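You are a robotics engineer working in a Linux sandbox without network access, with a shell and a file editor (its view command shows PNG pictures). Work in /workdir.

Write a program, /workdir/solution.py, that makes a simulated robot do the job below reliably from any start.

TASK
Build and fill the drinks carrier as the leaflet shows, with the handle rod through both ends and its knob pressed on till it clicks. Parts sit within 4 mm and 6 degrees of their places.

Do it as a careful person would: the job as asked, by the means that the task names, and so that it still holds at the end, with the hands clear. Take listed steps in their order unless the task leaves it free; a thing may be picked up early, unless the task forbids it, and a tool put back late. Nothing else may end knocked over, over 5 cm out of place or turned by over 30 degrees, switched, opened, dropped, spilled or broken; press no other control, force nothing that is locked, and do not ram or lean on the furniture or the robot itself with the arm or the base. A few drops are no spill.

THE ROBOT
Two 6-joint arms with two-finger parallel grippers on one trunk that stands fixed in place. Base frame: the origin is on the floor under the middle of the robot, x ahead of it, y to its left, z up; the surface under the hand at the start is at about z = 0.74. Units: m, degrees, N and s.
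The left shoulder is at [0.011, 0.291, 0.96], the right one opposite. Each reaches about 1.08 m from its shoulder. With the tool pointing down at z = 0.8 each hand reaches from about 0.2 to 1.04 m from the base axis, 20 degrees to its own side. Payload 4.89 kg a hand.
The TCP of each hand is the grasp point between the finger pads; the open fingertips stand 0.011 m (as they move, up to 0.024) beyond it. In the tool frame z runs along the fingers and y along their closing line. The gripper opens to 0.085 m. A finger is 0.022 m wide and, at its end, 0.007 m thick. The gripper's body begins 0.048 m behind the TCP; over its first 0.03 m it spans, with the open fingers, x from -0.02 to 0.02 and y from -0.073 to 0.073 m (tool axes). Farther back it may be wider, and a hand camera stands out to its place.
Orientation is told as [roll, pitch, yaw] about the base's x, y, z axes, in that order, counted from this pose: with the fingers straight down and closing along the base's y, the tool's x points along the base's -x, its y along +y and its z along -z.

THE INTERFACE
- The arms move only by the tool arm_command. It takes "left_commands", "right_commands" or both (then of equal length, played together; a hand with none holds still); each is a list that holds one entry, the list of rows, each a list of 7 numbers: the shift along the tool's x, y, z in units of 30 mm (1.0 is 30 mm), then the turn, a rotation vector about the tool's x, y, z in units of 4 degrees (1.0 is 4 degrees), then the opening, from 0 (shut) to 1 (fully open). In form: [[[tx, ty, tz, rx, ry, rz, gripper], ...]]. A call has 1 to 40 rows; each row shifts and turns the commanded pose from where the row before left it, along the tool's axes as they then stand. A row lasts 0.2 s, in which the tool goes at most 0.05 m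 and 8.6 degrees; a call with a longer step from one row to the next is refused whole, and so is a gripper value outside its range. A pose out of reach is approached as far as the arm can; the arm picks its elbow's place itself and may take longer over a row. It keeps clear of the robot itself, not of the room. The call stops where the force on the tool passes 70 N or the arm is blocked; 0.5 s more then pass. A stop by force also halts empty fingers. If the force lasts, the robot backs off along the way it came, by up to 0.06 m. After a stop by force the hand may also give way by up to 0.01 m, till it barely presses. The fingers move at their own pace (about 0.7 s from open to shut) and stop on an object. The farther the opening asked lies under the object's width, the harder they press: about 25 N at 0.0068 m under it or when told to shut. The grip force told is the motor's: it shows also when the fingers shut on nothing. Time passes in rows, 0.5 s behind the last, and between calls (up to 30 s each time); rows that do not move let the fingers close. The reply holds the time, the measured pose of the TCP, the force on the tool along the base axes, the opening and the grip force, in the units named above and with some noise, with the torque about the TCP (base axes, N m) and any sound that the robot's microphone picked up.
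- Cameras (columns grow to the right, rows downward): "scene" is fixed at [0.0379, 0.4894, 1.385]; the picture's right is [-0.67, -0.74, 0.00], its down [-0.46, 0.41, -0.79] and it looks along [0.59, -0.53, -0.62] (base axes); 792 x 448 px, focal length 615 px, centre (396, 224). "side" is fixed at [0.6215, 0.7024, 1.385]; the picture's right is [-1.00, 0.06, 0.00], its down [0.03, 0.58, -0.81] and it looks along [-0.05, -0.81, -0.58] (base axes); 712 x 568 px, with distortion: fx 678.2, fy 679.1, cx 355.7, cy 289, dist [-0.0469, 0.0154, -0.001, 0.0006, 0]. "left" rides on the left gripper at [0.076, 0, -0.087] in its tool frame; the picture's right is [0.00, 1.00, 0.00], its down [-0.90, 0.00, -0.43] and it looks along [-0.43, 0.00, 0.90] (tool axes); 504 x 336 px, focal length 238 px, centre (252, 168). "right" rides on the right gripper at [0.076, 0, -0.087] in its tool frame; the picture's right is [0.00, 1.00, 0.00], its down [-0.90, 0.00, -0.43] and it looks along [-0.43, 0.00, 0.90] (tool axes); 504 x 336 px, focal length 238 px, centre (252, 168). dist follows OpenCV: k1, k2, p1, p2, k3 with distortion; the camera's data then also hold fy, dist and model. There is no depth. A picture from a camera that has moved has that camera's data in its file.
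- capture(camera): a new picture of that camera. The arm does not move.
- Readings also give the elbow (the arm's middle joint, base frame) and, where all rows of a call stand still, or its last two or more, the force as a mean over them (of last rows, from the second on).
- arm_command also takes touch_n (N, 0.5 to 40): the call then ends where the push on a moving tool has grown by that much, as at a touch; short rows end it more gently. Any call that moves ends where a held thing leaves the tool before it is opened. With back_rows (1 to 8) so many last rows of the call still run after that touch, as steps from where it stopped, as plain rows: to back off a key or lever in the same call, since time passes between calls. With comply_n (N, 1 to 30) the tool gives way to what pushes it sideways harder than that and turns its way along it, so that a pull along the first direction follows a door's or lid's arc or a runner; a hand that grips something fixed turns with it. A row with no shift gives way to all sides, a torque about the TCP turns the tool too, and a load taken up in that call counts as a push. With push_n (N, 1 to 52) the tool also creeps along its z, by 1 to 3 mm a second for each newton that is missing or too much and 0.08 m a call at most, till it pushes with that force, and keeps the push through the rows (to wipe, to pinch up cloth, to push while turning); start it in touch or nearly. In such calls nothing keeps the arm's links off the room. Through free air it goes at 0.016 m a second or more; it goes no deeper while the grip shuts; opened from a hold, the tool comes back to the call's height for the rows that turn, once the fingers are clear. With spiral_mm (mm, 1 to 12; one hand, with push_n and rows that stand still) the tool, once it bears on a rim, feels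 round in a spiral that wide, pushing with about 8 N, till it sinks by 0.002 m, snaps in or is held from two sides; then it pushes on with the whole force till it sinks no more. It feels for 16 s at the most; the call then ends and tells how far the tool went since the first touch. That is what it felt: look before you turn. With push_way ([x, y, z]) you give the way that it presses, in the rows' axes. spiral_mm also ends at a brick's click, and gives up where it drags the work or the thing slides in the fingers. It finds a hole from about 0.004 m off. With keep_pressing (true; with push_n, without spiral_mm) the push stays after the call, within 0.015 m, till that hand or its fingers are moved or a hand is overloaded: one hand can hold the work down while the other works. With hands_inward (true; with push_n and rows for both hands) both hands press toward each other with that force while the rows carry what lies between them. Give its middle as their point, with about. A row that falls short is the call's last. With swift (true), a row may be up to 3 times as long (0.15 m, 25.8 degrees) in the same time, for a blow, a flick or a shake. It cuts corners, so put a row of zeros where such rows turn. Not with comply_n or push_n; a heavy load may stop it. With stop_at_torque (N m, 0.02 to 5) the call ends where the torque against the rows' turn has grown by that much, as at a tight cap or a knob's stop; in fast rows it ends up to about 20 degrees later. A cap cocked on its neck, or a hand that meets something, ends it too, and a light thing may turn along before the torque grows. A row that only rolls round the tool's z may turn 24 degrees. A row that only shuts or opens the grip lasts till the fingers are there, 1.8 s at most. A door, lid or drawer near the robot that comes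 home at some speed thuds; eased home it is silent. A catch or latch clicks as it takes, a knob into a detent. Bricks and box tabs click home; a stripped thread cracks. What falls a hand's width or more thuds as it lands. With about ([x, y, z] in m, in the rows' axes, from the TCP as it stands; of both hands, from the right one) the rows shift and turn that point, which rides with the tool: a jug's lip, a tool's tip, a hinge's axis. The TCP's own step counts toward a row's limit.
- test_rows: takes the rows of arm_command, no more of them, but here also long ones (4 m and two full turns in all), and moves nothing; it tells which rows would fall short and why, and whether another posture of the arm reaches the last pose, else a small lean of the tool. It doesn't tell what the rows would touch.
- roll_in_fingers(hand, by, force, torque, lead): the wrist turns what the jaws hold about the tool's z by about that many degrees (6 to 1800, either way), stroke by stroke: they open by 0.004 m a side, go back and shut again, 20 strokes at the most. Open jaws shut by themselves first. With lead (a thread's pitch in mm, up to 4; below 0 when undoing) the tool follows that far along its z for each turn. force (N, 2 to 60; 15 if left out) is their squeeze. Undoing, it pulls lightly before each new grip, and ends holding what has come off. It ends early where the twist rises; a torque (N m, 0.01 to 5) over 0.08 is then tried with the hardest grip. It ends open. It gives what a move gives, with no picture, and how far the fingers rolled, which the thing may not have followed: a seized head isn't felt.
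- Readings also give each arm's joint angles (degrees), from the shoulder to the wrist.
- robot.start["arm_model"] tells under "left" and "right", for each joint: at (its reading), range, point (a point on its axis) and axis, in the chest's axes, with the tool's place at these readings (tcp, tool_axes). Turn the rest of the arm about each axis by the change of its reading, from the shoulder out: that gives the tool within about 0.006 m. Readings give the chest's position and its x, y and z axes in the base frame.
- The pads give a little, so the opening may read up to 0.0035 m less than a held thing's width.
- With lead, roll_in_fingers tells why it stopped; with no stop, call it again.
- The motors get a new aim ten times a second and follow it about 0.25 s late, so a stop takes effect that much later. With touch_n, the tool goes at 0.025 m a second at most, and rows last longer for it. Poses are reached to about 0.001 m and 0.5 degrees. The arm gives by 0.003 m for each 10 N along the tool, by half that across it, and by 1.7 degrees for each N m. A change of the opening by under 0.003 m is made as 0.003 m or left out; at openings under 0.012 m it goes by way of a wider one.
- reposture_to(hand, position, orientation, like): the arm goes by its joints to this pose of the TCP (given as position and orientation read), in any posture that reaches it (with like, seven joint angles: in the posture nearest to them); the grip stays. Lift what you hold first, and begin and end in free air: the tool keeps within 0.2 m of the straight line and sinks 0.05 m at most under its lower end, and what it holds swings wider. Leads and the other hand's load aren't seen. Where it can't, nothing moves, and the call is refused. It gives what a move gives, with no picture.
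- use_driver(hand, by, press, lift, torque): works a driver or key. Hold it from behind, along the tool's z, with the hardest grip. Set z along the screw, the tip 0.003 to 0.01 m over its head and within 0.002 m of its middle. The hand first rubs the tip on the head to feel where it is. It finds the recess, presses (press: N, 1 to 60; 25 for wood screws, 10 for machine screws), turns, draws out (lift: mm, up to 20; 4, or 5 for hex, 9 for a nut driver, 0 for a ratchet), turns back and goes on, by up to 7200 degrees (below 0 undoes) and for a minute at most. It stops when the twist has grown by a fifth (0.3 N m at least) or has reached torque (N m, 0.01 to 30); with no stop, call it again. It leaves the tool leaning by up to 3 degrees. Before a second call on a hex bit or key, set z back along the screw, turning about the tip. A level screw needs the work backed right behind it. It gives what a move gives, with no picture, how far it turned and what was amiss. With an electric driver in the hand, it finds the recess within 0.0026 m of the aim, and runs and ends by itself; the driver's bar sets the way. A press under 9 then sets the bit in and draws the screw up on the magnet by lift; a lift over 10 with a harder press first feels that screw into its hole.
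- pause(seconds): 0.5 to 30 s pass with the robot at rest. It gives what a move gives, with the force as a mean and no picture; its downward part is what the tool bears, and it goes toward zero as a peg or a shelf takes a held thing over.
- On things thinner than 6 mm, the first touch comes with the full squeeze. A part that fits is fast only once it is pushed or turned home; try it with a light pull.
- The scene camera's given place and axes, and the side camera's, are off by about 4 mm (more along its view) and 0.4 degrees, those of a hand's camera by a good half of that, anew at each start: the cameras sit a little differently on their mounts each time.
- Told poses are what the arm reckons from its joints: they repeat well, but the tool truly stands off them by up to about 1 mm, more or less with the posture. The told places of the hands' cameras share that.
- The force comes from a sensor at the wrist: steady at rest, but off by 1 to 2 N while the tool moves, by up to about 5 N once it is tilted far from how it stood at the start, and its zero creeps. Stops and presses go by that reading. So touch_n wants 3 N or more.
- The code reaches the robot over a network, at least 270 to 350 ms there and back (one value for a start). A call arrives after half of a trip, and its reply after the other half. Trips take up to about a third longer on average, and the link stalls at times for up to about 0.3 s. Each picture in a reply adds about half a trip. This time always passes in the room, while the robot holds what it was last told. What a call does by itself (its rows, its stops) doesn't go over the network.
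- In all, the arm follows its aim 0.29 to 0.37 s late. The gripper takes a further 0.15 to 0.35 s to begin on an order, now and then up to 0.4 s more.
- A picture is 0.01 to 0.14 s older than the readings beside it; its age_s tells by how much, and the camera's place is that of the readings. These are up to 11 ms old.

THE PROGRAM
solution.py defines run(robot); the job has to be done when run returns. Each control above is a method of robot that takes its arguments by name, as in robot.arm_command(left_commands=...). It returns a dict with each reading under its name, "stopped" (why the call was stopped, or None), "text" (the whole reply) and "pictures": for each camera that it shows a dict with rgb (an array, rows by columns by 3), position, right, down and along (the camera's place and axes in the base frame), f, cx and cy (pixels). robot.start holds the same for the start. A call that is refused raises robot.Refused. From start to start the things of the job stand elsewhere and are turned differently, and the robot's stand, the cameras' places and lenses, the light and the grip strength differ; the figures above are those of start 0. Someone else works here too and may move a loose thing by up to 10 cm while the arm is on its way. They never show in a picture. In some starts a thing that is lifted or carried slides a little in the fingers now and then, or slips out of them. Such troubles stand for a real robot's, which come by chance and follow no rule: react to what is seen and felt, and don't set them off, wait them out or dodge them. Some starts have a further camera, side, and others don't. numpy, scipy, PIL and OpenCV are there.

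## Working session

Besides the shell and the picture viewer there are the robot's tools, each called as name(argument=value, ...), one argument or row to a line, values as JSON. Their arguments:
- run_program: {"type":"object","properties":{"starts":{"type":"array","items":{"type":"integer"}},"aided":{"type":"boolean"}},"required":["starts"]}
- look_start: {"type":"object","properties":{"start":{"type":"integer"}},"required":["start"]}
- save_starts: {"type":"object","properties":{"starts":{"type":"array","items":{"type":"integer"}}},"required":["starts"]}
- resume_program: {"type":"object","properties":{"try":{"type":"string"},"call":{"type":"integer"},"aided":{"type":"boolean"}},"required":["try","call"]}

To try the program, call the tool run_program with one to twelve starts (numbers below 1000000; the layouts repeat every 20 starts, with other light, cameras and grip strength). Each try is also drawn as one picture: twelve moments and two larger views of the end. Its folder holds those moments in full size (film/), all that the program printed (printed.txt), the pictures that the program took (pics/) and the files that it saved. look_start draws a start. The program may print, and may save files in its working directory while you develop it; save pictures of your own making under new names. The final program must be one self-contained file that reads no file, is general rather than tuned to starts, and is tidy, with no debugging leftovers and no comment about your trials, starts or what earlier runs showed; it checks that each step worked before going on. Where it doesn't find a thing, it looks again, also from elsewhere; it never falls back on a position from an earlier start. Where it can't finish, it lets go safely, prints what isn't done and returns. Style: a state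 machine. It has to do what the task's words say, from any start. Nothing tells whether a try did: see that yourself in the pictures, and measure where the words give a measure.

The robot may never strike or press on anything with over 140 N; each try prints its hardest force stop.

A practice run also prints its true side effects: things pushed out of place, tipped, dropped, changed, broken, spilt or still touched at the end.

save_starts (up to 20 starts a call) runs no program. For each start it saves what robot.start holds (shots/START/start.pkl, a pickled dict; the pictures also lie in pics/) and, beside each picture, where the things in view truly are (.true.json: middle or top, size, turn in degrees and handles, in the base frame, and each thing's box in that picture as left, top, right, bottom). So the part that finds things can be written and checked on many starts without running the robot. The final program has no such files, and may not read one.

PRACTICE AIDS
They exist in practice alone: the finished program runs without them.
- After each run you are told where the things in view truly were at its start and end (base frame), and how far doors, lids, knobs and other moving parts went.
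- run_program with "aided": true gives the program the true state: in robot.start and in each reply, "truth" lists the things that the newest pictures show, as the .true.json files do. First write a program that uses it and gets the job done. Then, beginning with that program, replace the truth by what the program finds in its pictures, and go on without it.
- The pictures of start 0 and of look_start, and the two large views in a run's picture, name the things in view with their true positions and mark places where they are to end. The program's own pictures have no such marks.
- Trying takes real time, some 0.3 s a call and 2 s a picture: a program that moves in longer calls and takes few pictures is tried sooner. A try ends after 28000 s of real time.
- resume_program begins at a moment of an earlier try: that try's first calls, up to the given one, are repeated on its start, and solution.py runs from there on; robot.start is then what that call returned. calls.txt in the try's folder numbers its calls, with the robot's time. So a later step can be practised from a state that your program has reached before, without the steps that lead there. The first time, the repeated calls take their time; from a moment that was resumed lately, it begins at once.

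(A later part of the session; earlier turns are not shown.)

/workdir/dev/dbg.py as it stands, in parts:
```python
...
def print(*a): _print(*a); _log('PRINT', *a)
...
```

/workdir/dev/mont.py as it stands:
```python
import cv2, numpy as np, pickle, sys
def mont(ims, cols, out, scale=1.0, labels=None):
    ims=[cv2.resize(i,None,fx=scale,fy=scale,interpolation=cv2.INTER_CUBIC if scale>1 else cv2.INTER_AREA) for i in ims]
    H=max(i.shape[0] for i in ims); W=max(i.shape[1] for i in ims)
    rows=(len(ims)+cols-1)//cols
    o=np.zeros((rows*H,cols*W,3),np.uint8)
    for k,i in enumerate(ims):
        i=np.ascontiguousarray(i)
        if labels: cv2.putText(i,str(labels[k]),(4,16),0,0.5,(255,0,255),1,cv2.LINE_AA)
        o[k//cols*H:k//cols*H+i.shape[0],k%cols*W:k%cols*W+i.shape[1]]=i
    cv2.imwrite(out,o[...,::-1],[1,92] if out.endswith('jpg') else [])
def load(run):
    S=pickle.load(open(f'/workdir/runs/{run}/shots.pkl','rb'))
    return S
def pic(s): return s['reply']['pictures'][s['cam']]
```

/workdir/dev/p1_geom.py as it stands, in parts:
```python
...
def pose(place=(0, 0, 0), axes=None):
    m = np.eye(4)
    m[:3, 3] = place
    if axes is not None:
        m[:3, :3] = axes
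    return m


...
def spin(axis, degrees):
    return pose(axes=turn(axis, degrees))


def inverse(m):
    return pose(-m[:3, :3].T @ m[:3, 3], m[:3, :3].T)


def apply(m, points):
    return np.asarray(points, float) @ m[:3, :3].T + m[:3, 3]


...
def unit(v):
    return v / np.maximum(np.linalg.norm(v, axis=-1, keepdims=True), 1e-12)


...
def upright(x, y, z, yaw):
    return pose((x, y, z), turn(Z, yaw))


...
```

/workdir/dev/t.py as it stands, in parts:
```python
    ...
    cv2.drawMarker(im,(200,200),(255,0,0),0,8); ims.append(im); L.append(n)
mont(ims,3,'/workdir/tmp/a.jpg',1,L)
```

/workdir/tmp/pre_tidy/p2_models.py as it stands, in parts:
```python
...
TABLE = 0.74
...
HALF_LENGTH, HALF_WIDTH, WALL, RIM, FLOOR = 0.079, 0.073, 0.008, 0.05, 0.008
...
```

```bash
cd /workdir; ls tmp | grep -i leaf; cat dev/leaf.py | head -30; cat > dev/ends.py <<'E'
import re,sys,numpy as np
for line in sys.stdin:
    if not line.strip(): continue
    tag=line.split()[0]
    T=[(n.strip(),np.array(eval(c)),float(a)) for n,c,a in re.findall(r'([a-z ]+) middle (\[[^\]]*\]), turned ([-\d.]+)',line)]
    c,yaw=T[0][1],np.radians(T[0][2]); R=np.array([[np.cos(yaw),np.sin(yaw),0],[-np.sin(yaw),np.cos(yaw),0],[0,0,1]])
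    out=[]
    for n,p,a in T[1:]:
        q=R@(p-c*[1,1,0]); da=(a-T[0][2]+45)%90-45
        if 'divider' in n: want=[0,0,.778]
        elif 'zobo' in n: s=np.sign(q[0]); want=[.037*s,.034*s,.809]
        elif 'kunu' in n: s=np.sign(q[0]); want=[.037*s,-.034*s,.809]
        elif 'rod' in n: k=[np.sign((R@(p2-c))[0]) for n2,p2,_ in T if n2=='end knob'][0]; want=[-.003*k,0,.890]
        elif n=='end knob': want=[.091*k,0,.890]
        else: continue
        out.append(f"{n.split()[0]} {1000*np.linalg.norm(q-want):.1f}"+('' if 'bottle' in n else f'/{da:.0f}d'))
    print(tag,' '.join(out))
E
python dev/ends.py <<'E'
202 : drinks carrier middle [0.406, -0.04, 0.824], turned -108.0 degrees; short divider middle [0.406, -0.041, 0.778], turned -18.0 degrees; long divider middle [0.405, -0.041, 0.778], turned -107.0 degrees; zobo bottle middle [0.428, -0.087, 0.809], turned -45.0 degrees; zobo bottle middle [0.384, 0.007, 0.809], turned -26.0 degrees; kunu bottle middle [0.45, -0.013, 0.809], turned -101.0 degrees; kunu bottle middle [0.362, -0.065, 0.809], turned -52.0 degrees; handle rod middle [0.406, -0.038, 0.889], turned -18.0 degrees; end knob middle [0.378, -0.128, 0.889], turned -17.0 degrees
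208 : drinks carrier middle [0.544, 0.009, 0.824], turned 1.0 degrees; short divider middle [0.544, 0.008, 0.778], turned -89.0 degrees; long divider middle [0.544, 0.009, 0.778], turned 1.0 degrees; zobo bottle middle [0.581, 0.042, 0.809], turned 144.0 degrees; zobo bottle middle [0.507, -0.025, 0.809], turned -68.0 degrees; kunu bottle middle [0.583, -0.024, 0.809], turned -106.0 degrees; kunu bottle middle [0.507, 0.042, 0.809], turned 58.0 degrees; handle rod middle [0.54, 0.009, 0.889], turned 91.0 degrees; end knob middle [0.635, 0.009, 0.889], turned 91.0 degrees
213 : drinks carrier middle [0.655, 0.076, 0.824], turned 97.0 degrees; short divider middle [0.655, 0.075, 0.778], turned -173.0 degrees; long divider middle [0.656, 0.076, 0.778], turned -83.0 degrees; zobo bottle middle [0.616, 0.107, 0.809], turned 95.0 degrees; zobo bottle middle [0.694, 0.041, 0.809], turned 117.0 degrees; kunu bottle middle [0.626, 0.035, 0.809], turned -63.0 degrees; kunu bottle middle [0.684, 0.117, 0.809], turned 36.0 degrees; handle rod middle [0.655, 0.079, 0.889], turned 8.0 degrees; end knob middle [0.667, -0.014, 0.889], turned 8.0 degrees
214 : drinks carrier middle [0.484, 0.129, 0.824], turned -95.0 degrees; short divider middle [0.484, 0.128, 0.778], turned -5.0 degrees; long divider middle [0.484, 0.128, 0.778], turned -95.0 degrees; zobo bottle middle [0.515, 0.088, 0.809], turned -14.0 degrees; zobo bottle middle [0.454, 0.168, 0.809], turned 130.0 degrees; kunu bottle middle [0.522, 0.162, 0.809], turned -79.0 degrees; kunu bottle middle [0.448, 0.094, 0.809], turned 167.0 degrees; handle rod middle [0.485, 0.131, 0.889], turned -5.0 degrees; end knob middle [0.476, 0.037, 0.889], turned -5.0 degrees
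216 : drinks carrier middle [0.493, -0.009, 0.824], turned 66.0 degrees; short divider middle [0.493, -0.008, 0.778], turned -24.0 degrees; long divider middle [0.493, -0.008, 0.778], turned 66.0 degrees; zobo bottle middle [0.511, -0.056, 0.809], turned -98.0 degrees; zobo bottle middle [0.477, 0.041, 0.809], turned -51.0 degrees; kunu bottle middle [0.447, -0.03, 0.809], turned -17.0 degrees; kunu bottle middle [0.539, 0.012, 0.809], turned 161.0 degrees; handle rod middle [0.494, -0.006, 0.889], turned -24.0 degrees; end knob middle [0.457, -0.092, 0.889], turned -24.0 degrees
217 : drinks carrier middle [0.529, 0.089, 0.824], turned -11.0 degrees; short divider middle [0.529, 0.089, 0.778], turned -102.0 degrees; long divider middle [0.529, 0.089, 0.778], turned -12.0 degrees; zobo bottle middle [0.488, 0.063, 0.809], turned -37.0 degrees; zobo bottle middle [0.573, 0.115, 0.809], turned -110.0 degrees; kunu bottle middle [0.558, 0.048, 0.809], turned -116.0 degrees; kunu bottle middle [0.501, 0.13, 0.809], turned 153.0 degrees; handle rod middle [0.526, 0.09, 0.889], turned 79.0 degrees; end knob middle [0.618, 0.071, 0.889], turned 79.0 degrees
E
```

```text
leaf0.png
import sys; sys.path.insert(0,'dev')
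exec(open('dev/p1_geom.py').read()+open('dev/p2_models.py').read())
from mont import *
def told(p): return pose(p['position'],Rotation.from_matrix(np.stack([p['right'],p['down'],p['along']],1)).as_matrix())
ims=[]
for s,i in ((2,2),(2,0),(5,2),(15,2),(9,2),(18,2)):
    S=load(f'00{5 if s<10 else 6}_start{s}')
    t=[t for x in S for t in x['reply']['truth'] if t['name']=='carrier leaflet'][0]
    T=upright(*t['centre'][:2],.74,t['yaw']+90)@pose((-.0965,0,0))
    d=unit(np.array([.135,0,.265]))
    v,u=np.mgrid[.34:-.04:-.001,.25:-.25:-.001]
    P=apply(T,u.reshape(-1,1)*Y+v.reshape(-1,1)*d)
    p=pic(S[i]); q=apply(inverse(told(p)),P); m=(q[:,:2]/q[:,2:]*238+[251.5,167.5]).reshape(*u.shape,2).astype(np.float32)
    im=cv2.remap(p['rgb'],m,None,cv2.INTER_CUBIC)
    cv2.rectangle(im,(40,340-297),(460,340),(255,0,0)); ims.append(im)
print(t)
mont(ims,3,'tmp/a.jpg')
202 short 1.0/0d long 1.4/1d zobo 1.7 zobo 1.7 kunu 2.3 kunu 0.4 handle 1.6/0d end 1.8/1d
208 short 1.0/0d long 0.0/0d zobo 1.7 zobo 0.9 kunu 1.5 kunu 0.7 handle 1.4/0d end 1.9/0d
213 short 1.0/0d long 1.0/0d zobo 1.7 zobo 2.5 kunu 0.3 kunu 0.3 handle 1.1/1d end 1.4/1d
214 short 1.0/0d long 1.0/0d zobo 1.2 zobo 1.0 kunu 1.3 kunu 1.6 handle 1.6/0d end 1.7/0d
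216 short 1.0/0d long 1.0/0d zobo 2.1 zobo 2.4 kunu 1.0 kunu 1.0 handle 1.1/0d end 1.4/0d
217 short 0.0/-1d long 0.0/-1d zobo 1.8 zobo 1.2 kunu 1.0 kunu 1.9 handle 1.1/0d end 1.2/0d
```

View /workdir/tmp/leaf0.png

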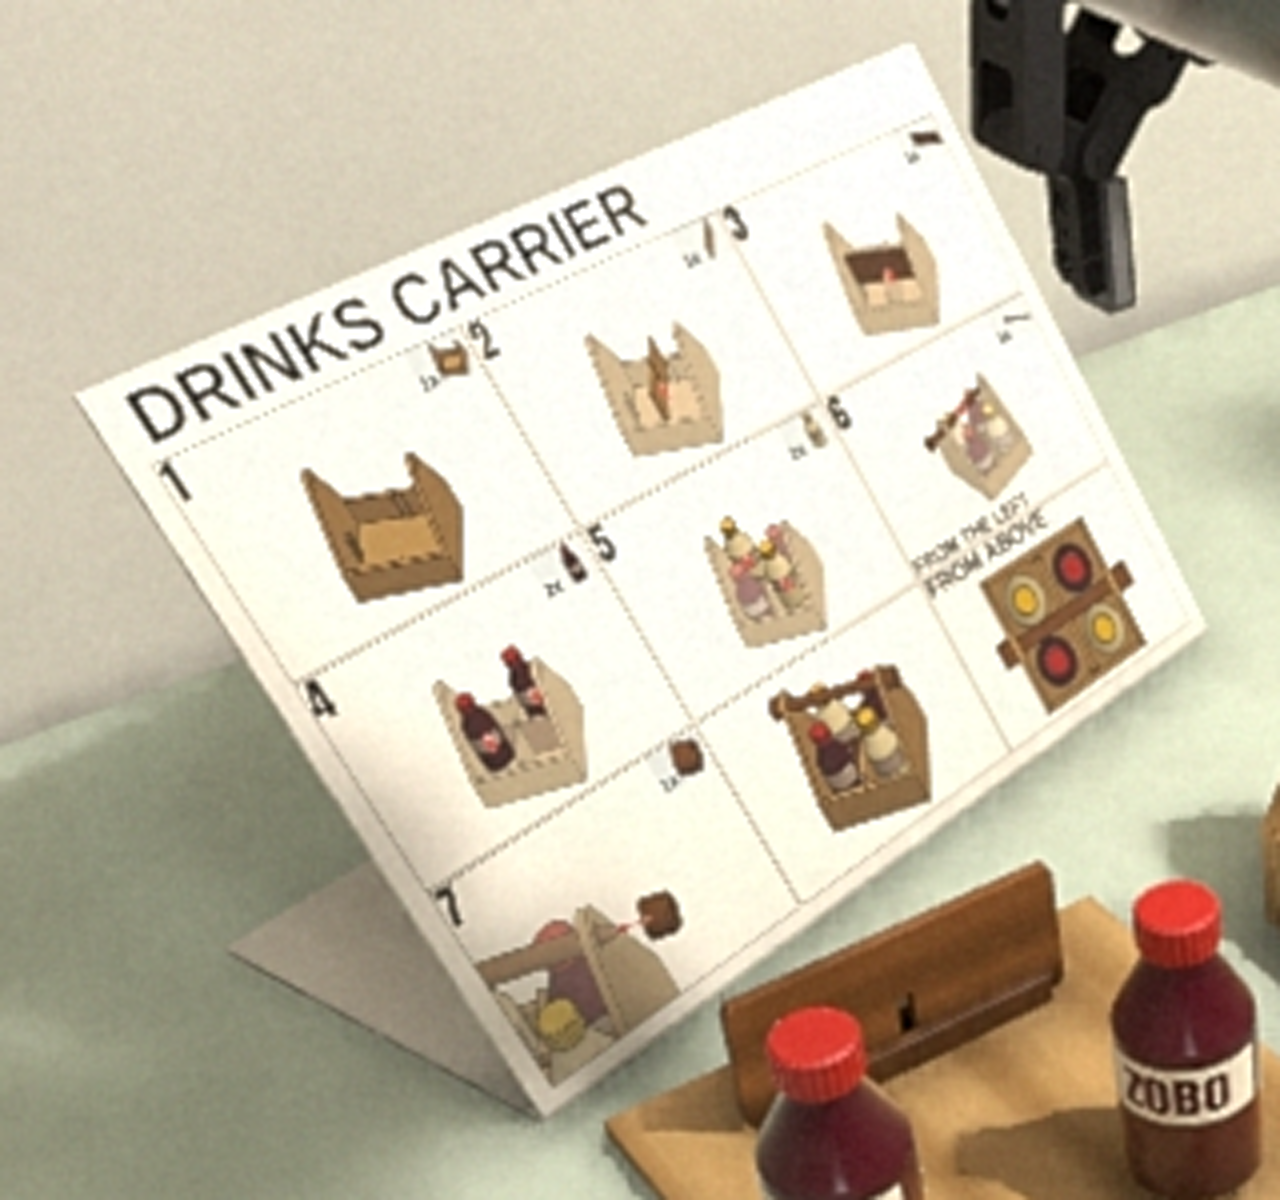

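View /workdir/start0/pics/000_scene.png

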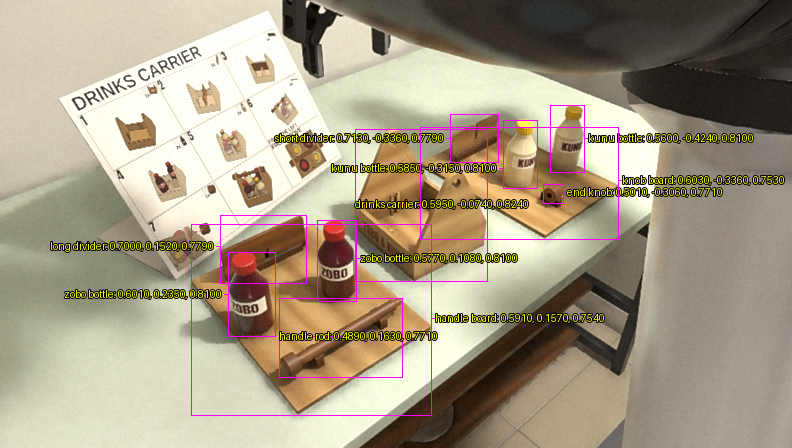

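```bash
cd /workdir; ls runs/020_start216/pics | head -30; cat runs/020_start216/pics/$(ls runs/020_start216/pics | grep json | sed -n 8p)
```

```text
000_left.json
000_left.png
000_right.json
000_right.png
000_scene.json
000_scene.png
000_side.json
000_side.png
002_left.json
002_left.png
004_right.json
004_right.png
007_left.json
007_left.png
010_right.json
010_right.png
016_left.json
016_left.png
020_left.json
020_left.png
024_left.json
024_left.png
027_left.json
027_left.png
033_right.json
033_right.png
037_right.json
037_right.png
041_right.json
041_right.png
{"position": [0.3672, -0.2007, 1.2797], "right": [-0.0019, 1.0, 0.0026], "down": [0.8615, 0.0003, 0.5076], "along": [0.5077, 0.0031, -0.8615], "f": 238.0, "cx": 252.0, "cy": 168.0, "age_s": 0.022}
```

```bash
cd /workdir; cat > dev/t_faces.py <<'E'
from base import *
import glob
rows=[]
for run,c,yaw in (('020_start216',(.493,-.009),66),('020_start217',(.529,.089),-11),('020_start208',(.544,.008),0)):
    T=upright(*c,TABLE,yaw); row=[]
    files=sorted(glob.glob(f'/workdir/runs/{run}/pics/*t.json'))[2:26]
    for a,(h,half,top) in ((0,(HALF_LENGTH,HALF_WIDTH,.17)),(90,(HALF_WIDTH,HALF_LENGTH,.17)),(180,(HALF_LENGTH,HALF_WIDTH,.17)),(270,(HALF_WIDTH,HALF_LENGTH,.17))):
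        F=T@spin(Z,a); v,u=np.mgrid[top:-.005:-.0007,-.085:.085:.0007]
        P=apply(F,np.stack([np.full(u.size,h),u.ravel(),v.ravel()],1)); best=None
        for f in files:
            p=json.load(open(f)); C=pose(p['position'],np.stack([p['right'],p['down'],p['along']],1))
            mid=apply(F,(h,0,.025)); d=C[:3,3]-mid; q=apply(inverse(C),mid); px=q[:2]/q[2]*p['f']+[251.5,167.5]
            sc=unit(d)@F[:3,0]/np.linalg.norm(d)*(60<px[0]<440 and 30<px[1]<250)
            if best is None or sc>best[0]: best=sc,f,C,p
        _,f,C,p=best; q=apply(inverse(C),P); m=(q[:,:2]/q[:,2:]*p['f']+[251.5,167.5]).reshape(*u.shape,2).astype(np.float32)
        im=cv2.remap(cv2.imread(f.replace('json','png')),m,None,cv2.INTER_CUBIC); im=(255*(im/255.)**.7).astype(np.uint8)
        cv2.putText(im,f'{run[-3:]} {a}',(4,14),0,.5,(255,255,255)); row.append(im)
    rows.append(np.hstack(row))
cv2.imwrite('/workdir/tmp/a.jpg',np.vstack(rows))
E
cd dev; python t_faces.py
```

```text
(no output)
```

View /workdir/tmp/a.jpg

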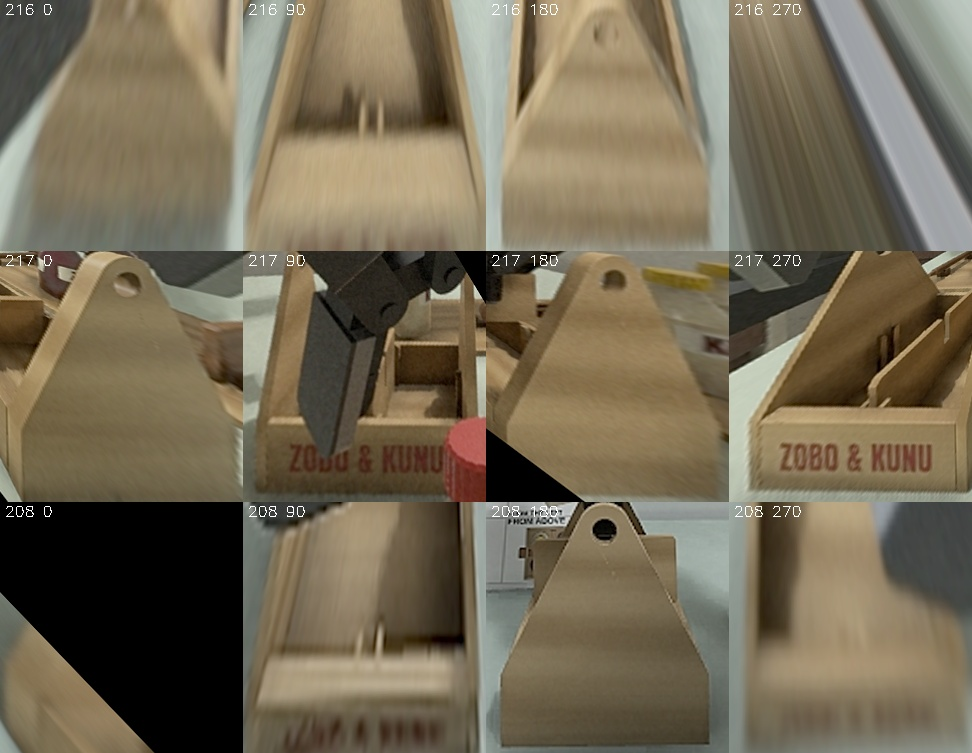

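run_program(
  starts=[219,220,221,223,224,225,226],
)

```text
start 219: the program ran to its end; ended at 1011 s after 441 calls; force stops 0; side effects: none; picture: runs/021_start219/film.png
truly, at the start (base frame, m): drinks carrier middle [0.518, -0.101, 0.824], turned 121.0 degrees; short divider middle [0.645, -0.34, 0.779], turned -90.0 degrees; long divider middle [0.649, 0.156, 0.779], turned -91.0 degrees; zobo bottle middle [0.543, 0.246, 0.81], turned 70.0 degrees; zobo bottle middle [0.506, 0.139, 0.81], turned 101.0 degrees; kunu bottle middle [0.56, -0.299, 0.81], turned 17.0 degrees; kunu bottle middle [0.497, -0.39, 0.81], turned 38.0 degrees; handle rod middle [0.438, 0.159, 0.771], turned -1.0 degrees; end knob middle [0.433, -0.31, 0.771], turned 0.0 degrees; knob board middle [0.535, -0.34, 0.753], turned -90.0 degrees; handle board middle [0.539, 0.157, 0.754], turned -91.0 degrees; carrier leaflet middle [0.863, 0.152, 0.873], turned -107.0 degrees
truly, at the end (base frame, m): drinks carrier middle [0.518, -0.101, 0.824], turned 121.0 degrees; short divider middle [0.518, -0.102, 0.778], turned 31.0 degrees; long divider middle [0.519, -0.102, 0.778], turned -59.0 degrees; zobo bottle middle [0.471, -0.089, 0.809], turned 13.0 degrees; zobo bottle middle [0.566, -0.116, 0.809], turned 75.0 degrees; kunu bottle middle [0.528, -0.052, 0.809], turned -8.0 degrees; kunu bottle middle [0.508, -0.151, 0.809], turned 11.0 degrees; handle rod middle [0.517, -0.099, 0.889], turned 31.0 degrees; end knob middle [0.566, -0.18, 0.889], turned 31.0 degrees; knob board middle [0.535, -0.34, 0.753], turned -90.0 degrees
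The carrier is built and filled.

start 220: the program ran to its end; ended at 1087 s after 476 calls; force stops 0; side effects: none; picture: runs/021_start220/film.png
truly, at the start (base frame, m): drinks carrier middle [0.595, -0.074, 0.824], turned 175.0 degrees; short divider middle [0.714, -0.336, 0.779], turned -90.0 degrees; long divider middle [0.7, 0.153, 0.779], turned -93.0 degrees; zobo bottle middle [0.601, 0.235, 0.81], turned 38.0 degrees; zobo bottle middle [0.577, 0.108, 0.81], turned -137.0 degrees; kunu bottle middle [0.586, -0.314, 0.81], turned 76.0 degrees; kunu bottle middle [0.561, -0.423, 0.81], turned 57.0 degrees; handle rod middle [0.489, 0.163, 0.771], turned -3.0 degrees; end knob middle [0.501, -0.306, 0.771], turned 0.0 degrees; handle board middle [0.59, 0.158, 0.754], turned -93.0 degrees; knob board middle [0.604, -0.336, 0.753], turned -90.0 degrees; carrier leaflet middle [0.913, 0.098, 0.873], turned -75.0 degrees
truly, at the end (base frame, m): drinks carrier middle [0.595, -0.074, 0.824], turned 174.0 degrees; short divider middle [0.595, -0.075, 0.778], turned 84.0 degrees; long divider middle [0.595, -0.074, 0.778], turned -6.0 degrees; zobo bottle middle [0.636, -0.045, 0.809], turned 5.0 degrees; zobo bottle middle [0.555, -0.104, 0.809], turned -143.0 degrees; kunu bottle middle [0.563, -0.037, 0.809], turned 99.0 degrees; kunu bottle middle [0.629, -0.113, 0.809], turned 87.0 degrees; handle rod middle [0.593, -0.074, 0.889], turned 84.0 degrees; end knob middle [0.687, -0.083, 0.889], turned 84.0 degrees; knob board middle [0.604, -0.336, 0.753], turned -90.0 degrees
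carry: the long divider slipped out of the fingers
The carrier is built and filled.

start 221: the program ran to its end; ended at 1130 s after 492 calls; force stops 0; side effects: none; picture: runs/021_start221/film.png
truly, at the start (base frame, m): drinks carrier middle [0.546, 0.021, 0.824], turned 98.0 degrees; short divider middle [0.592, -0.205, 0.779], turned -87.0 degrees; long divider middle [0.595, 0.31, 0.779], turned -90.0 degrees; zobo bottle middle [0.441, 0.345, 0.81], turned 84.0 degrees; zobo bottle middle [0.533, 0.261, 0.81], turned 115.0 degrees; kunu bottle middle [0.489, -0.162, 0.81], turned -87.0 degrees; kunu bottle middle [0.455, -0.239, 0.81], turned -179.0 degrees; handle rod middle [0.384, 0.311, 0.771], turned 0.0 degrees; end knob middle [0.378, -0.186, 0.771], turned 3.0 degrees; knob board middle [0.482, -0.211, 0.753], turned -87.0 degrees; handle board middle [0.485, 0.31, 0.754], turned -90.0 degrees; carrier leaflet middle [0.777, 0.296, 0.873], turned -97.0 degrees
truly, at the end (base frame, m): drinks carrier middle [0.545, 0.021, 0.824], turned 98.0 degrees; short divider middle [0.545, 0.021, 0.778], turned -172.0 degrees; long divider middle [0.545, 0.022, 0.778], turned -82.0 degrees; zobo bottle middle [0.584, -0.01, 0.809], turned -2.0 degrees; zobo bottle middle [0.506, 0.05, 0.809], turned 35.0 degrees; kunu bottle middle [0.516, -0.02, 0.809], turned 7.0 degrees; kunu bottle middle [0.574, 0.063, 0.809], turned -79.0 degrees; handle rod middle [0.545, 0.024, 0.889], turned 8.0 degrees; end knob middle [0.558, -0.069, 0.889], turned 8.0 degrees; handle board middle [0.485, 0.31, 0.754], turned -90.0 degrees
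carry: the short divider slipped out of the fingers
grasp: the zobo bottle slipped out of the fingers
The carrier is built and filled.

start 223: the program ran to its end; ended at 965 s after 424 calls; force stops 0; side effects: none; picture: runs/021_start223/film.png
truly, at the start (base frame, m): drinks carrier middle [0.565, 0.029, 0.824], turned 120.0 degrees; short divider middle [0.633, -0.246, 0.779], turned -93.0 degrees; long divider middle [0.616, 0.268, 0.779], turned -96.0 degrees; zobo bottle middle [0.552, 0.307, 0.81], turned -18.0 degrees; zobo bottle middle [0.511, 0.23, 0.81], turned -96.0 degrees; kunu bottle middle [0.506, -0.202, 0.81], turned 175.0 degrees; kunu bottle middle [0.53, -0.288, 0.81], turned -93.0 degrees; handle rod middle [0.406, 0.291, 0.771], turned -6.0 degrees; end knob middle [0.423, -0.204, 0.771], turned -3.0 degrees; knob board middle [0.523, -0.239, 0.753], turned -93.0 degrees; carrier leaflet middle [0.833, 0.249, 0.873], turned -106.0 degrees; handle board middle [0.506, 0.279, 0.754], turned -96.0 degrees
truly, at the end (base frame, m): drinks carrier middle [0.564, 0.03, 0.824], turned 120.0 degrees; short divider middle [0.564, 0.03, 0.778], turned -150.0 degrees; long divider middle [0.564, 0.031, 0.778], turned 120.0 degrees; zobo bottle middle [0.612, 0.013, 0.809], turned -76.0 degrees; zobo bottle middle [0.517, 0.044, 0.809], turned -160.0 degrees; kunu bottle middle [0.553, -0.02, 0.809], turned 147.0 degrees; kunu bottle middle [0.575, 0.079, 0.809], turned -129.0 degrees; handle rod middle [0.562, 0.033, 0.889], turned 30.0 degrees; end knob middle [0.609, -0.048, 0.889], turned 30.0 degrees; handle board middle [0.506, 0.279, 0.754], turned -96.0 degrees
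The carrier is built and filled.

start 224: the program ran to its end; ended at 952 s after 420 calls; force stops 0; side effects: none; picture: runs/021_start224/film.png
truly, at the start (base frame, m): drinks carrier middle [0.569, 0.092, 0.824], turned 22.0 degrees; short divider middle [0.635, -0.134, 0.779], turned -87.0 degrees; long divider middle [0.649, 0.361, 0.779], turned -91.0 degrees; zobo bottle middle [0.568, 0.432, 0.81], turned 50.0 degrees; zobo bottle middle [0.548, 0.315, 0.81], turned -91.0 degrees; kunu bottle middle [0.487, -0.108, 0.81], turned -110.0 degrees; kunu bottle middle [0.571, -0.206, 0.81], turned -67.0 degrees; handle rod middle [0.438, 0.367, 0.771], turned -1.0 degrees; end knob middle [0.422, -0.114, 0.771], turned 3.0 degrees; knob board middle [0.525, -0.139, 0.753], turned -87.0 degrees; handle board middle [0.539, 0.363, 0.754], turned -91.0 degrees; carrier leaflet middle [0.85, 0.286, 0.873], turned -92.0 degrees
truly, at the end (base frame, m): drinks carrier middle [0.569, 0.092, 0.824], turned 22.0 degrees; short divider middle [0.568, 0.092, 0.778], turned -68.0 degrees; long divider middle [0.568, 0.092, 0.778], turned 22.0 degrees; zobo bottle middle [0.591, 0.138, 0.809], turned 39.0 degrees; zobo bottle middle [0.546, 0.047, 0.809], turned -100.0 degrees; kunu bottle middle [0.522, 0.109, 0.809], turned -86.0 degrees; kunu bottle middle [0.617, 0.075, 0.809], turned -45.0 degrees; handle rod middle [0.567, 0.091, 0.889], turned 112.0 degrees; end knob middle [0.654, 0.127, 0.889], turned 112.0 degrees; handle board middle [0.539, 0.363, 0.754], turned -91.0 degrees
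The carrier is built and filled.

start 225: the program ran to its end; ended at 969 s after 411 calls; force stops 0; side effects: none; picture: runs/021_start225/film.png
truly, at the start (base frame, m): drinks carrier middle [0.445, -0.085, 0.824], turned -175.0 degrees; short divider middle [0.569, -0.318, 0.779], turned -96.0 degrees; long divider middle [0.525, 0.25, 0.779], turned -80.0 degrees; zobo bottle middle [0.396, 0.285, 0.81], turned 26.0 degrees; zobo bottle middle [0.47, 0.194, 0.81], turned 119.0 degrees; kunu bottle middle [0.451, -0.267, 0.81], turned 132.0 degrees; kunu bottle middle [0.415, -0.351, 0.81], turned 74.0 degrees; handle rod middle [0.316, 0.214, 0.771], turned 10.0 degrees; end knob middle [0.361, -0.264, 0.771], turned -6.0 degrees; carrier leaflet middle [0.744, 0.158, 0.873], turned -88.0 degrees; knob board middle [0.459, -0.305, 0.753], turned -96.0 degrees; handle board middle [0.416, 0.231, 0.754], turned -80.0 degrees
truly, at the end (base frame, m): drinks carrier middle [0.445, -0.084, 0.824], turned -176.0 degrees; short divider middle [0.445, -0.085, 0.778], turned -86.0 degrees; long divider middle [0.445, -0.085, 0.778], turned 4.0 degrees; zobo bottle middle [0.412, -0.122, 0.809], turned 2.0 degrees; zobo bottle middle [0.48, -0.047, 0.809], turned 92.0 degrees; kunu bottle middle [0.487, -0.116, 0.809], turned 166.0 degrees; kunu bottle middle [0.405, -0.053, 0.809], turned 111.0 degrees; handle rod middle [0.443, -0.085, 0.889], turned 94.0 degrees; end knob middle [0.537, -0.077, 0.889], turned -86.0 degrees; knob board middle [0.459, -0.305, 0.753], turned -96.0 degrees; handle board middle [0.416, 0.231, 0.754], turned -80.0 degrees
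The carrier is built and filled.

start 226: the program ran to its end; ended at 959 s after 415 calls; force stops 0; side effects: none; picture: runs/021_start226/film.png
truly, at the start (base frame, m): drinks carrier middle [0.547, 0.016, 0.824], turned 113.0 degrees; short divider middle [0.595, -0.244, 0.779], turned -80.0 degrees; long divider middle [0.58, 0.277, 0.779], turned -88.0 degrees; zobo bottle middle [0.436, 0.353, 0.81], turned 111.0 degrees; zobo bottle middle [0.509, 0.251, 0.81], turned -141.0 degrees; kunu bottle middle [0.513, -0.214, 0.81], turned 16.0 degrees; kunu bottle middle [0.489, -0.331, 0.81], turned 10.0 degrees; handle rod middle [0.369, 0.269, 0.771], turned 2.0 degrees; end knob middle [0.381, -0.25, 0.771], turned 10.0 degrees; handle board middle [0.47, 0.272, 0.754], turned -88.0 degrees; carrier leaflet middle [0.815, 0.185, 0.873], turned -81.0 degrees; knob board middle [0.487, -0.262, 0.753], turned -80.0 degrees
truly, at the end (base frame, m): drinks carrier middle [0.547, 0.015, 0.824], turned 113.0 degrees; short divider middle [0.546, 0.015, 0.778], turned 23.0 degrees; long divider middle [0.547, 0.014, 0.778], turned -67.0 degrees; zobo bottle middle [0.593, -0.007, 0.809], turned 45.0 degrees; zobo bottle middle [0.501, 0.034, 0.809], turned 155.0 degrees; kunu bottle middle [0.529, -0.033, 0.809], turned -18.0 degrees; kunu bottle middle [0.562, 0.065, 0.809], turned -33.0 degrees; handle rod middle [0.546, 0.017, 0.889], turned 23.0 degrees; end knob middle [0.583, -0.069, 0.889], turned 23.0 degrees; handle board middle [0.47, 0.272, 0.754], turned -88.0 degrees; knob board middle [0.487, -0.262, 0.753], turned -80.0 degrees
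The carrier is built and filled.
```

```bash
cd /workdir; cp solution.py tmp/solution_13of13.py; python dev/ends.py <<'E'
219 : drinks carrier middle [0.518, -0.101, 0.824], turned 121.0 degrees; short divider middle [0.518, -0.102, 0.778], turned 31.0 degrees; long divider middle [0.519, -0.102, 0.778], turned -59.0 degrees; zobo bottle middle [0.471, -0.089, 0.809], turned 13.0 degrees; zobo bottle middle [0.566, -0.116, 0.809], turned 75.0 degrees; kunu bottle middle [0.528, -0.052, 0.809], turned -8.0 degrees; kunu bottle middle [0.508, -0.151, 0.809], turned 11.0 degrees; handle rod middle [0.517, -0.099, 0.889], turned 31.0 degrees; end knob middle [0.566, -0.18, 0.889], turned 31.0 degrees
220 : drinks carrier middle [0.595, -0.074, 0.824], turned 174.0 degrees; short divider middle [0.595, -0.075, 0.778], turned 84.0 degrees; long divider middle [0.595, -0.074, 0.778], turned -6.0 degrees; zobo bottle middle [0.636, -0.045, 0.809], turned 5.0 degrees; zobo bottle middle [0.555, -0.104, 0.809], turned -143.0 degrees; kunu bottle middle [0.563, -0.037, 0.809], turned 99.0 degrees; kunu bottle middle [0.629, -0.113, 0.809], turned 87.0 degrees; handle rod middle [0.593, -0.074, 0.889], turned 84.0 degrees; end knob middle [0.687, -0.083, 0.889], turned 84.0 degrees
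221 : drinks carrier middle [0.545, 0.021, 0.824], turned 98.0 degrees; short divider middle [0.545, 0.021, 0.778], turned -172.0 degrees; long divider middle [0.545, 0.022, 0.778], turned -82.0 degrees; zobo bottle middle [0.584, -0.01, 0.809], turned -2.0 degrees; zobo bottle middle [0.506, 0.05, 0.809], turned 35.0 degrees; kunu bottle middle [0.516, -0.02, 0.809], turned 7.0 degrees; kunu bottle middle [0.574, 0.063, 0.809], turned -79.0 degrees; handle rod middle [0.545, 0.024, 0.889], turned 8.0 degrees; end knob middle [0.558, -0.069, 0.889], turned 8.0 degrees
223 : drinks carrier middle [0.564, 0.03, 0.824], turned 120.0 degrees; short divider middle [0.564, 0.03, 0.778], turned -150.0 degrees; long divider middle [0.564, 0.031, 0.778], turned 120.0 degrees; zobo bottle middle [0.612, 0.013, 0.809], turned -76.0 degrees; zobo bottle middle [0.517, 0.044, 0.809], turned -160.0 degrees; kunu bottle middle [0.553, -0.02, 0.809], turned 147.0 degrees; kunu bottle middle [0.575, 0.079, 0.809], turned -129.0 degrees; handle rod middle [0.562, 0.033, 0.889], turned 30.0 degrees; end knob middle [0.609, -0.048, 0.889], turned 30.0 degrees
224 : drinks carrier middle [0.569, 0.092, 0.824], turned 22.0 degrees; short divider middle [0.568, 0.092, 0.778], turned -68.0 degrees; long divider middle [0.568, 0.092, 0.778], turned 22.0 degrees; zobo bottle middle [0.591, 0.138, 0.809], turned 39.0 degrees; zobo bottle middle [0.546, 0.047, 0.809], turned -100.0 degrees; kunu bottle middle [0.522, 0.109, 0.809], turned -86.0 degrees; kunu bottle middle [0.617, 0.075, 0.809], turned -45.0 degrees; handle rod middle [0.567, 0.091, 0.889], turned 112.0 degrees; end knob middle [0.654, 0.127, 0.889], turned 112.0 degrees
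225 : drinks carrier middle [0.445, -0.084, 0.824], turned -176.0 degrees; short divider middle [0.445, -0.085, 0.778], turned -86.0 degrees; long divider middle [0.445, -0.085, 0.778], turned 4.0 degrees; zobo bottle middle [0.412, -0.122, 0.809], turned 2.0 degrees; zobo bottle middle [0.48, -0.047, 0.809], turned 92.0 degrees; kunu bottle middle [0.487, -0.116, 0.809], turned 166.0 degrees; kunu bottle middle [0.405, -0.053, 0.809], turned 111.0 degrees; handle rod middle [0.443, -0.085, 0.889], turned 94.0 degrees; end knob middle [0.537, -0.077, 0.889], turned -86.0 degrees
226 : drinks carrier middle [0.547, 0.015, 0.824], turned 113.0 degrees; short divider middle [0.546, 0.015, 0.778], turned 23.0 degrees; long divider middle [0.547, 0.014, 0.778], turned -67.0 degrees; zobo bottle middle [0.593, -0.007, 0.809], turned 45.0 degrees; zobo bottle middle [0.501, 0.034, 0.809], turned 155.0 degrees; kunu bottle middle [0.529, -0.033, 0.809], turned -18.0 degrees; kunu bottle middle [0.562, 0.065, 0.809], turned -33.0 degrees; handle rod middle [0.546, 0.017, 0.889], turned 23.0 degrees; end knob middle [0.583, -0.069, 0.889], turned 23.0 degrees
E
```

```text
219 short 1.0/0d long 1.4/0d zobo 2.5 zobo 0.8 kunu 0.2 kunu 0.8 handle 1.3/0d end 1.8/0d
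220 short 1.0/0d long 0.0/0d zobo 1.1 zobo 0.4 kunu 1.4 kunu 1.5 handle 1.4/0d end 1.9/0d
221 short 0.0/0d long 1.0/0d zobo 0.9 zobo 2.9 kunu 0.6 kunu 0.8 handle 1.1/0d end 1.1/0d
223 short 0.0/0d long 1.0/0d zobo 2.0 zobo 1.4 kunu 1.0 kunu 0.1 handle 1.2/0d end 1.4/0d
224 short 1.0/0d long 1.0/0d zobo 0.8 zobo 1.5 kunu 0.7 kunu 1.2 handle 1.3/0d end 1.5/0d
225 short 1.0/0d long 1.0/0d zobo 2.1 zobo 0.7 kunu 2.8 kunu 0.8 handle 1.6/0d end 1.7/0d
226 short 1.0/0d long 1.0/0d zobo 1.3 zobo 1.8 kunu 1.3 kunu 3.2 handle 1.3/0d end 1.1/0d
```

View /workdir/runs/021_start221/film.png

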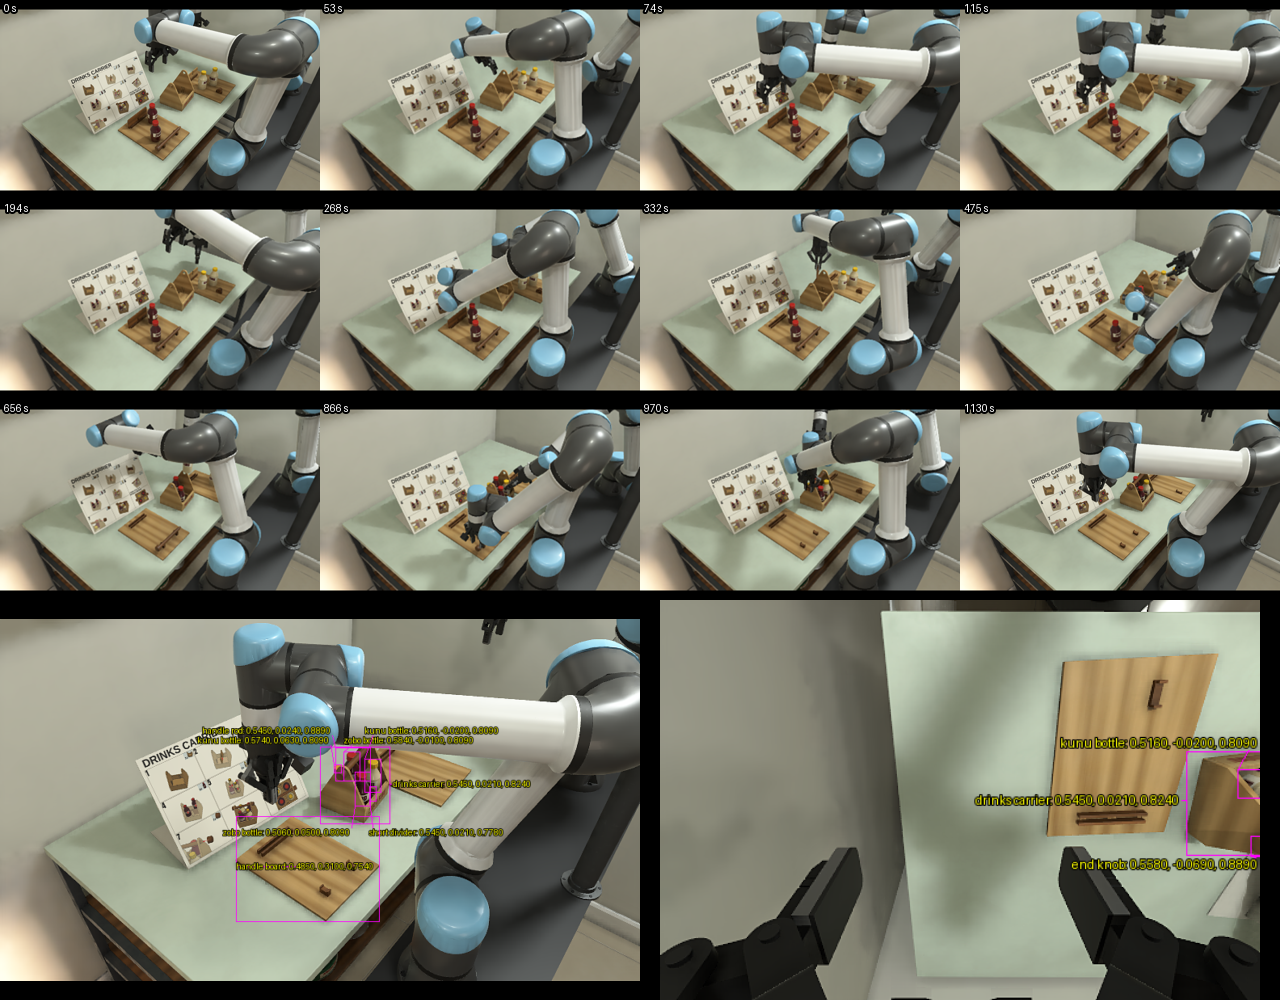

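```bash
cd /workdir/runs; grep -h "measure.*bottle" 015_*/log.txt 016_*/log.txt | awk '{print $NF}' | tr '\n' ' '; echo; awk '/FETCH zobo/{c++} c==1' 016_start103/log.txt | cut -c1-190 | head -50
```

```text
2.1 3.4 3.1 2.3 4.0 1.9 1.1 1.6 2.0 3.4 5.8 3.4 2.8 3.2 1.0 1.1 1.5 0.4 2.0 1.1 1.0 1.2 1.6 1.9 1.7 2.1 2.1 2.1 1.6 0.5 1.0 0.7 2.2 0.7 0.9 0.7 2.2 2.3 0.6 1.4 1.2 2.1 0.6 1.0 0.9 0.6 1.5 1.3 1.1 1.4 1.5 1.8 1.6 
[178 419s] FETCH zobo bottle  cpu 87
[178 419s]   plan left grasp [  0.   0. 123.] [ 0.  -0.   0.   3.1] room 36.8
[181 427s]   fit#29 zobo bottle v[40] 0.78/125 moved [ 6.  -1.3 -0.1] [-0.1 -0.1 -0.5] err [ 0.5  0.1 -0.4] tilt 0.1/0
[181 427s]   fit#30 zobo bottle v[40] 0.78/125 moved [-0.1  0.1  0. ] [-0. -0.  0.] err [ 0.5  0.1 -0.2] tilt 0.0/0
[181 427s] GRASP zobo bottle  cpu 90
[181 427s]   plan left grasp [  0.   0. 123.] [ 0.  -0.   0.   2.7] room 33.3
[184 436s]   fit#31 zobo bottle v[41, 40] 0.78/249 moved [0.3 0.5 0.1] [-0. -0. -0.] err [ 0.8  0.7 -0.1] tilt 0.0/0
[188 445s]   feel left off [-0.7  1.2 -0.2] [ 0.   0.1 -0.2] 
[190 450s]       truth zobo bottle [0.51, 0.231, 0.85] yaw -96.0 tilt 0
[190 450s] CARRY zobo bottle left cpu 91
[191 454s]       truth zobo bottle [0.517, 0.047, 0.99] yaw -159.0 tilt 0
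[191 454s] ALIGN zobo bottle 0 cpu 92
[193 454s]   fit#32 carrier v[42, 43] 0.85/788 moved [-0.  -0.1  0.3] [-0.  -0.1 -0.1] err [ 0.2 -0.2  0.8] tilt 0.1/0
[193 454s]   fit#33 zobo bottle v[42, 43] 0.80/209 moved [1.6 0.2 2.8] [-0. -0.  0.] err [0.7 0.3 0.3] tilt 0.5/0
[193 454s]   look [-1.2  1.9 -3.9] [ 0.3 -0.2  0.3] joint [ 0.3  0.4 -0.5] [0.  0.1 0. ]
[194 458s]       truth zobo bottle [0.518, 0.046, 0.993] yaw -159.0 tilt 0
[196 461s]       truth zobo bottle [0.516, 0.044, 0.993] yaw -159.0 tilt 0
[197 467s]       truth zobo bottle [0.516, 0.044, 0.885] yaw -159.0 tilt 0
[197 467s]   feel left off [-0.3 -0.5  0.4] [0.2 0.1 0.1] 
[197 467s] ALIGN zobo bottle 1 cpu 93
[201 471s]   fit#34 carrier v[44, 45] 0.88/728 moved [-0.1  0.   0.2] [-0.1  0.  -0. ] err [ 0.2 -0.2  0.7] tilt 0.1/0
[201 471s]   fit#35 zobo bottle v[44, 45] 0.72/198 moved [-0.9  0.4  4.3] [-0.   0.1 -0.1] err [ 0.8  0.1 -0.5] tilt 0.2/0
[201 471s]   look [ 0.5 -1.2 -4.3] [-0.1  0.1 -0.2] joint [ 0.2  0.3 -0. ] [ 0.1 -0.  -0. ]
[202 473s]       truth zobo bottle [0.516, 0.044, 0.889] yaw -159.0 tilt 0
[203 475s]       truth zobo bottle [0.516, 0.046, 0.889] yaw -159.0 tilt 0
[206 476s]   fit#36 carrier v[46, 47] 0.88/734 moved [0.1 0.3 0. ] [-0.1 -0.  -0. ] err [ 0.3 -0.1  0.6] tilt 0.1/0
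[206 476s]   fit#37 zobo bottle v[46, 47] 0.77/195 moved [ 0.6  0.3 -0.8] [-0.1 -0.1  0. ] err [0.9 0.6 1. ] tilt 0.3/0
[206 476s]   look [0.3 0.7 1. ] [ 0.2 -0.1  0.2] joint [ 0.2  0.4 -0.3] [ 0.1  0.1 -0. ]
[210 487s]       truth zobo bottle [0.517, 0.045, 0.82] yaw -159.0 tilt 0
[210 487s]   feel left off [ 0.1 -0.2  0.3] [-0.2 -0.1 -0.2] 
[210 487s] ALIGN zobo bottle 2 cpu 96
[212 487s]   fit#38 carrier v[48, 49] 0.90/636 moved [-0.4  0.1  0.2] [-0.1 -0.   0. ] err [-0.1 -0.1  0.7] tilt 0.1/0
[212 487s]   fit#39 zobo bottle v[48, 49] 0.68/129 moved [ 0.  -0.2 -0.5] [ 0.  -0.4 -0. ] err [ 0.1 -0.1  1.2] tilt 0.6/0
[212 487s]   look [ 1.1 -0.1 -0.2] [ 0.1 -0.4  0.2] joint [ 0.2 -0.3 -0.7] [-0.   0.2 -0. ]
[215 493s] INSERT zobo bottle  cpu 97
[216 496s]       truth zobo bottle [0.517, 0.045, 0.809] yaw -160.0 tilt 0
[216 496s]   move left {'touch_n': 4} F [0.2, 0.0, -1.3] gap 0.0296 stopped in row 10 (left hand): the force on the tool changed by as much as was asked
[216 496s]   feel left off [-0.1 -0.1 -6.2] [-0.1  0.1  0.3] stopped
[216 496s] RELEASE zobo bottle  cpu 97
[218 500s] VERIFY zobo bottle  cpu 97
[223 509s]   fit#40 carrier v[50, 51] 0.84/903 moved [0.6 0.1 0. ] [-0.  0. -0.] err [ 0.6 -0.1  0.6] tilt 0.0/0
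[223 509s]   fit#41 zobo bottle v[50, 51] 0.73/212 moved [-0.5  0.4  0. ] [-0.   0.2 -0. ] err [ 1.2 -0.4 -0.2] tilt 0.2/0
[223 509s]   measure zobo bottle 0.5
```

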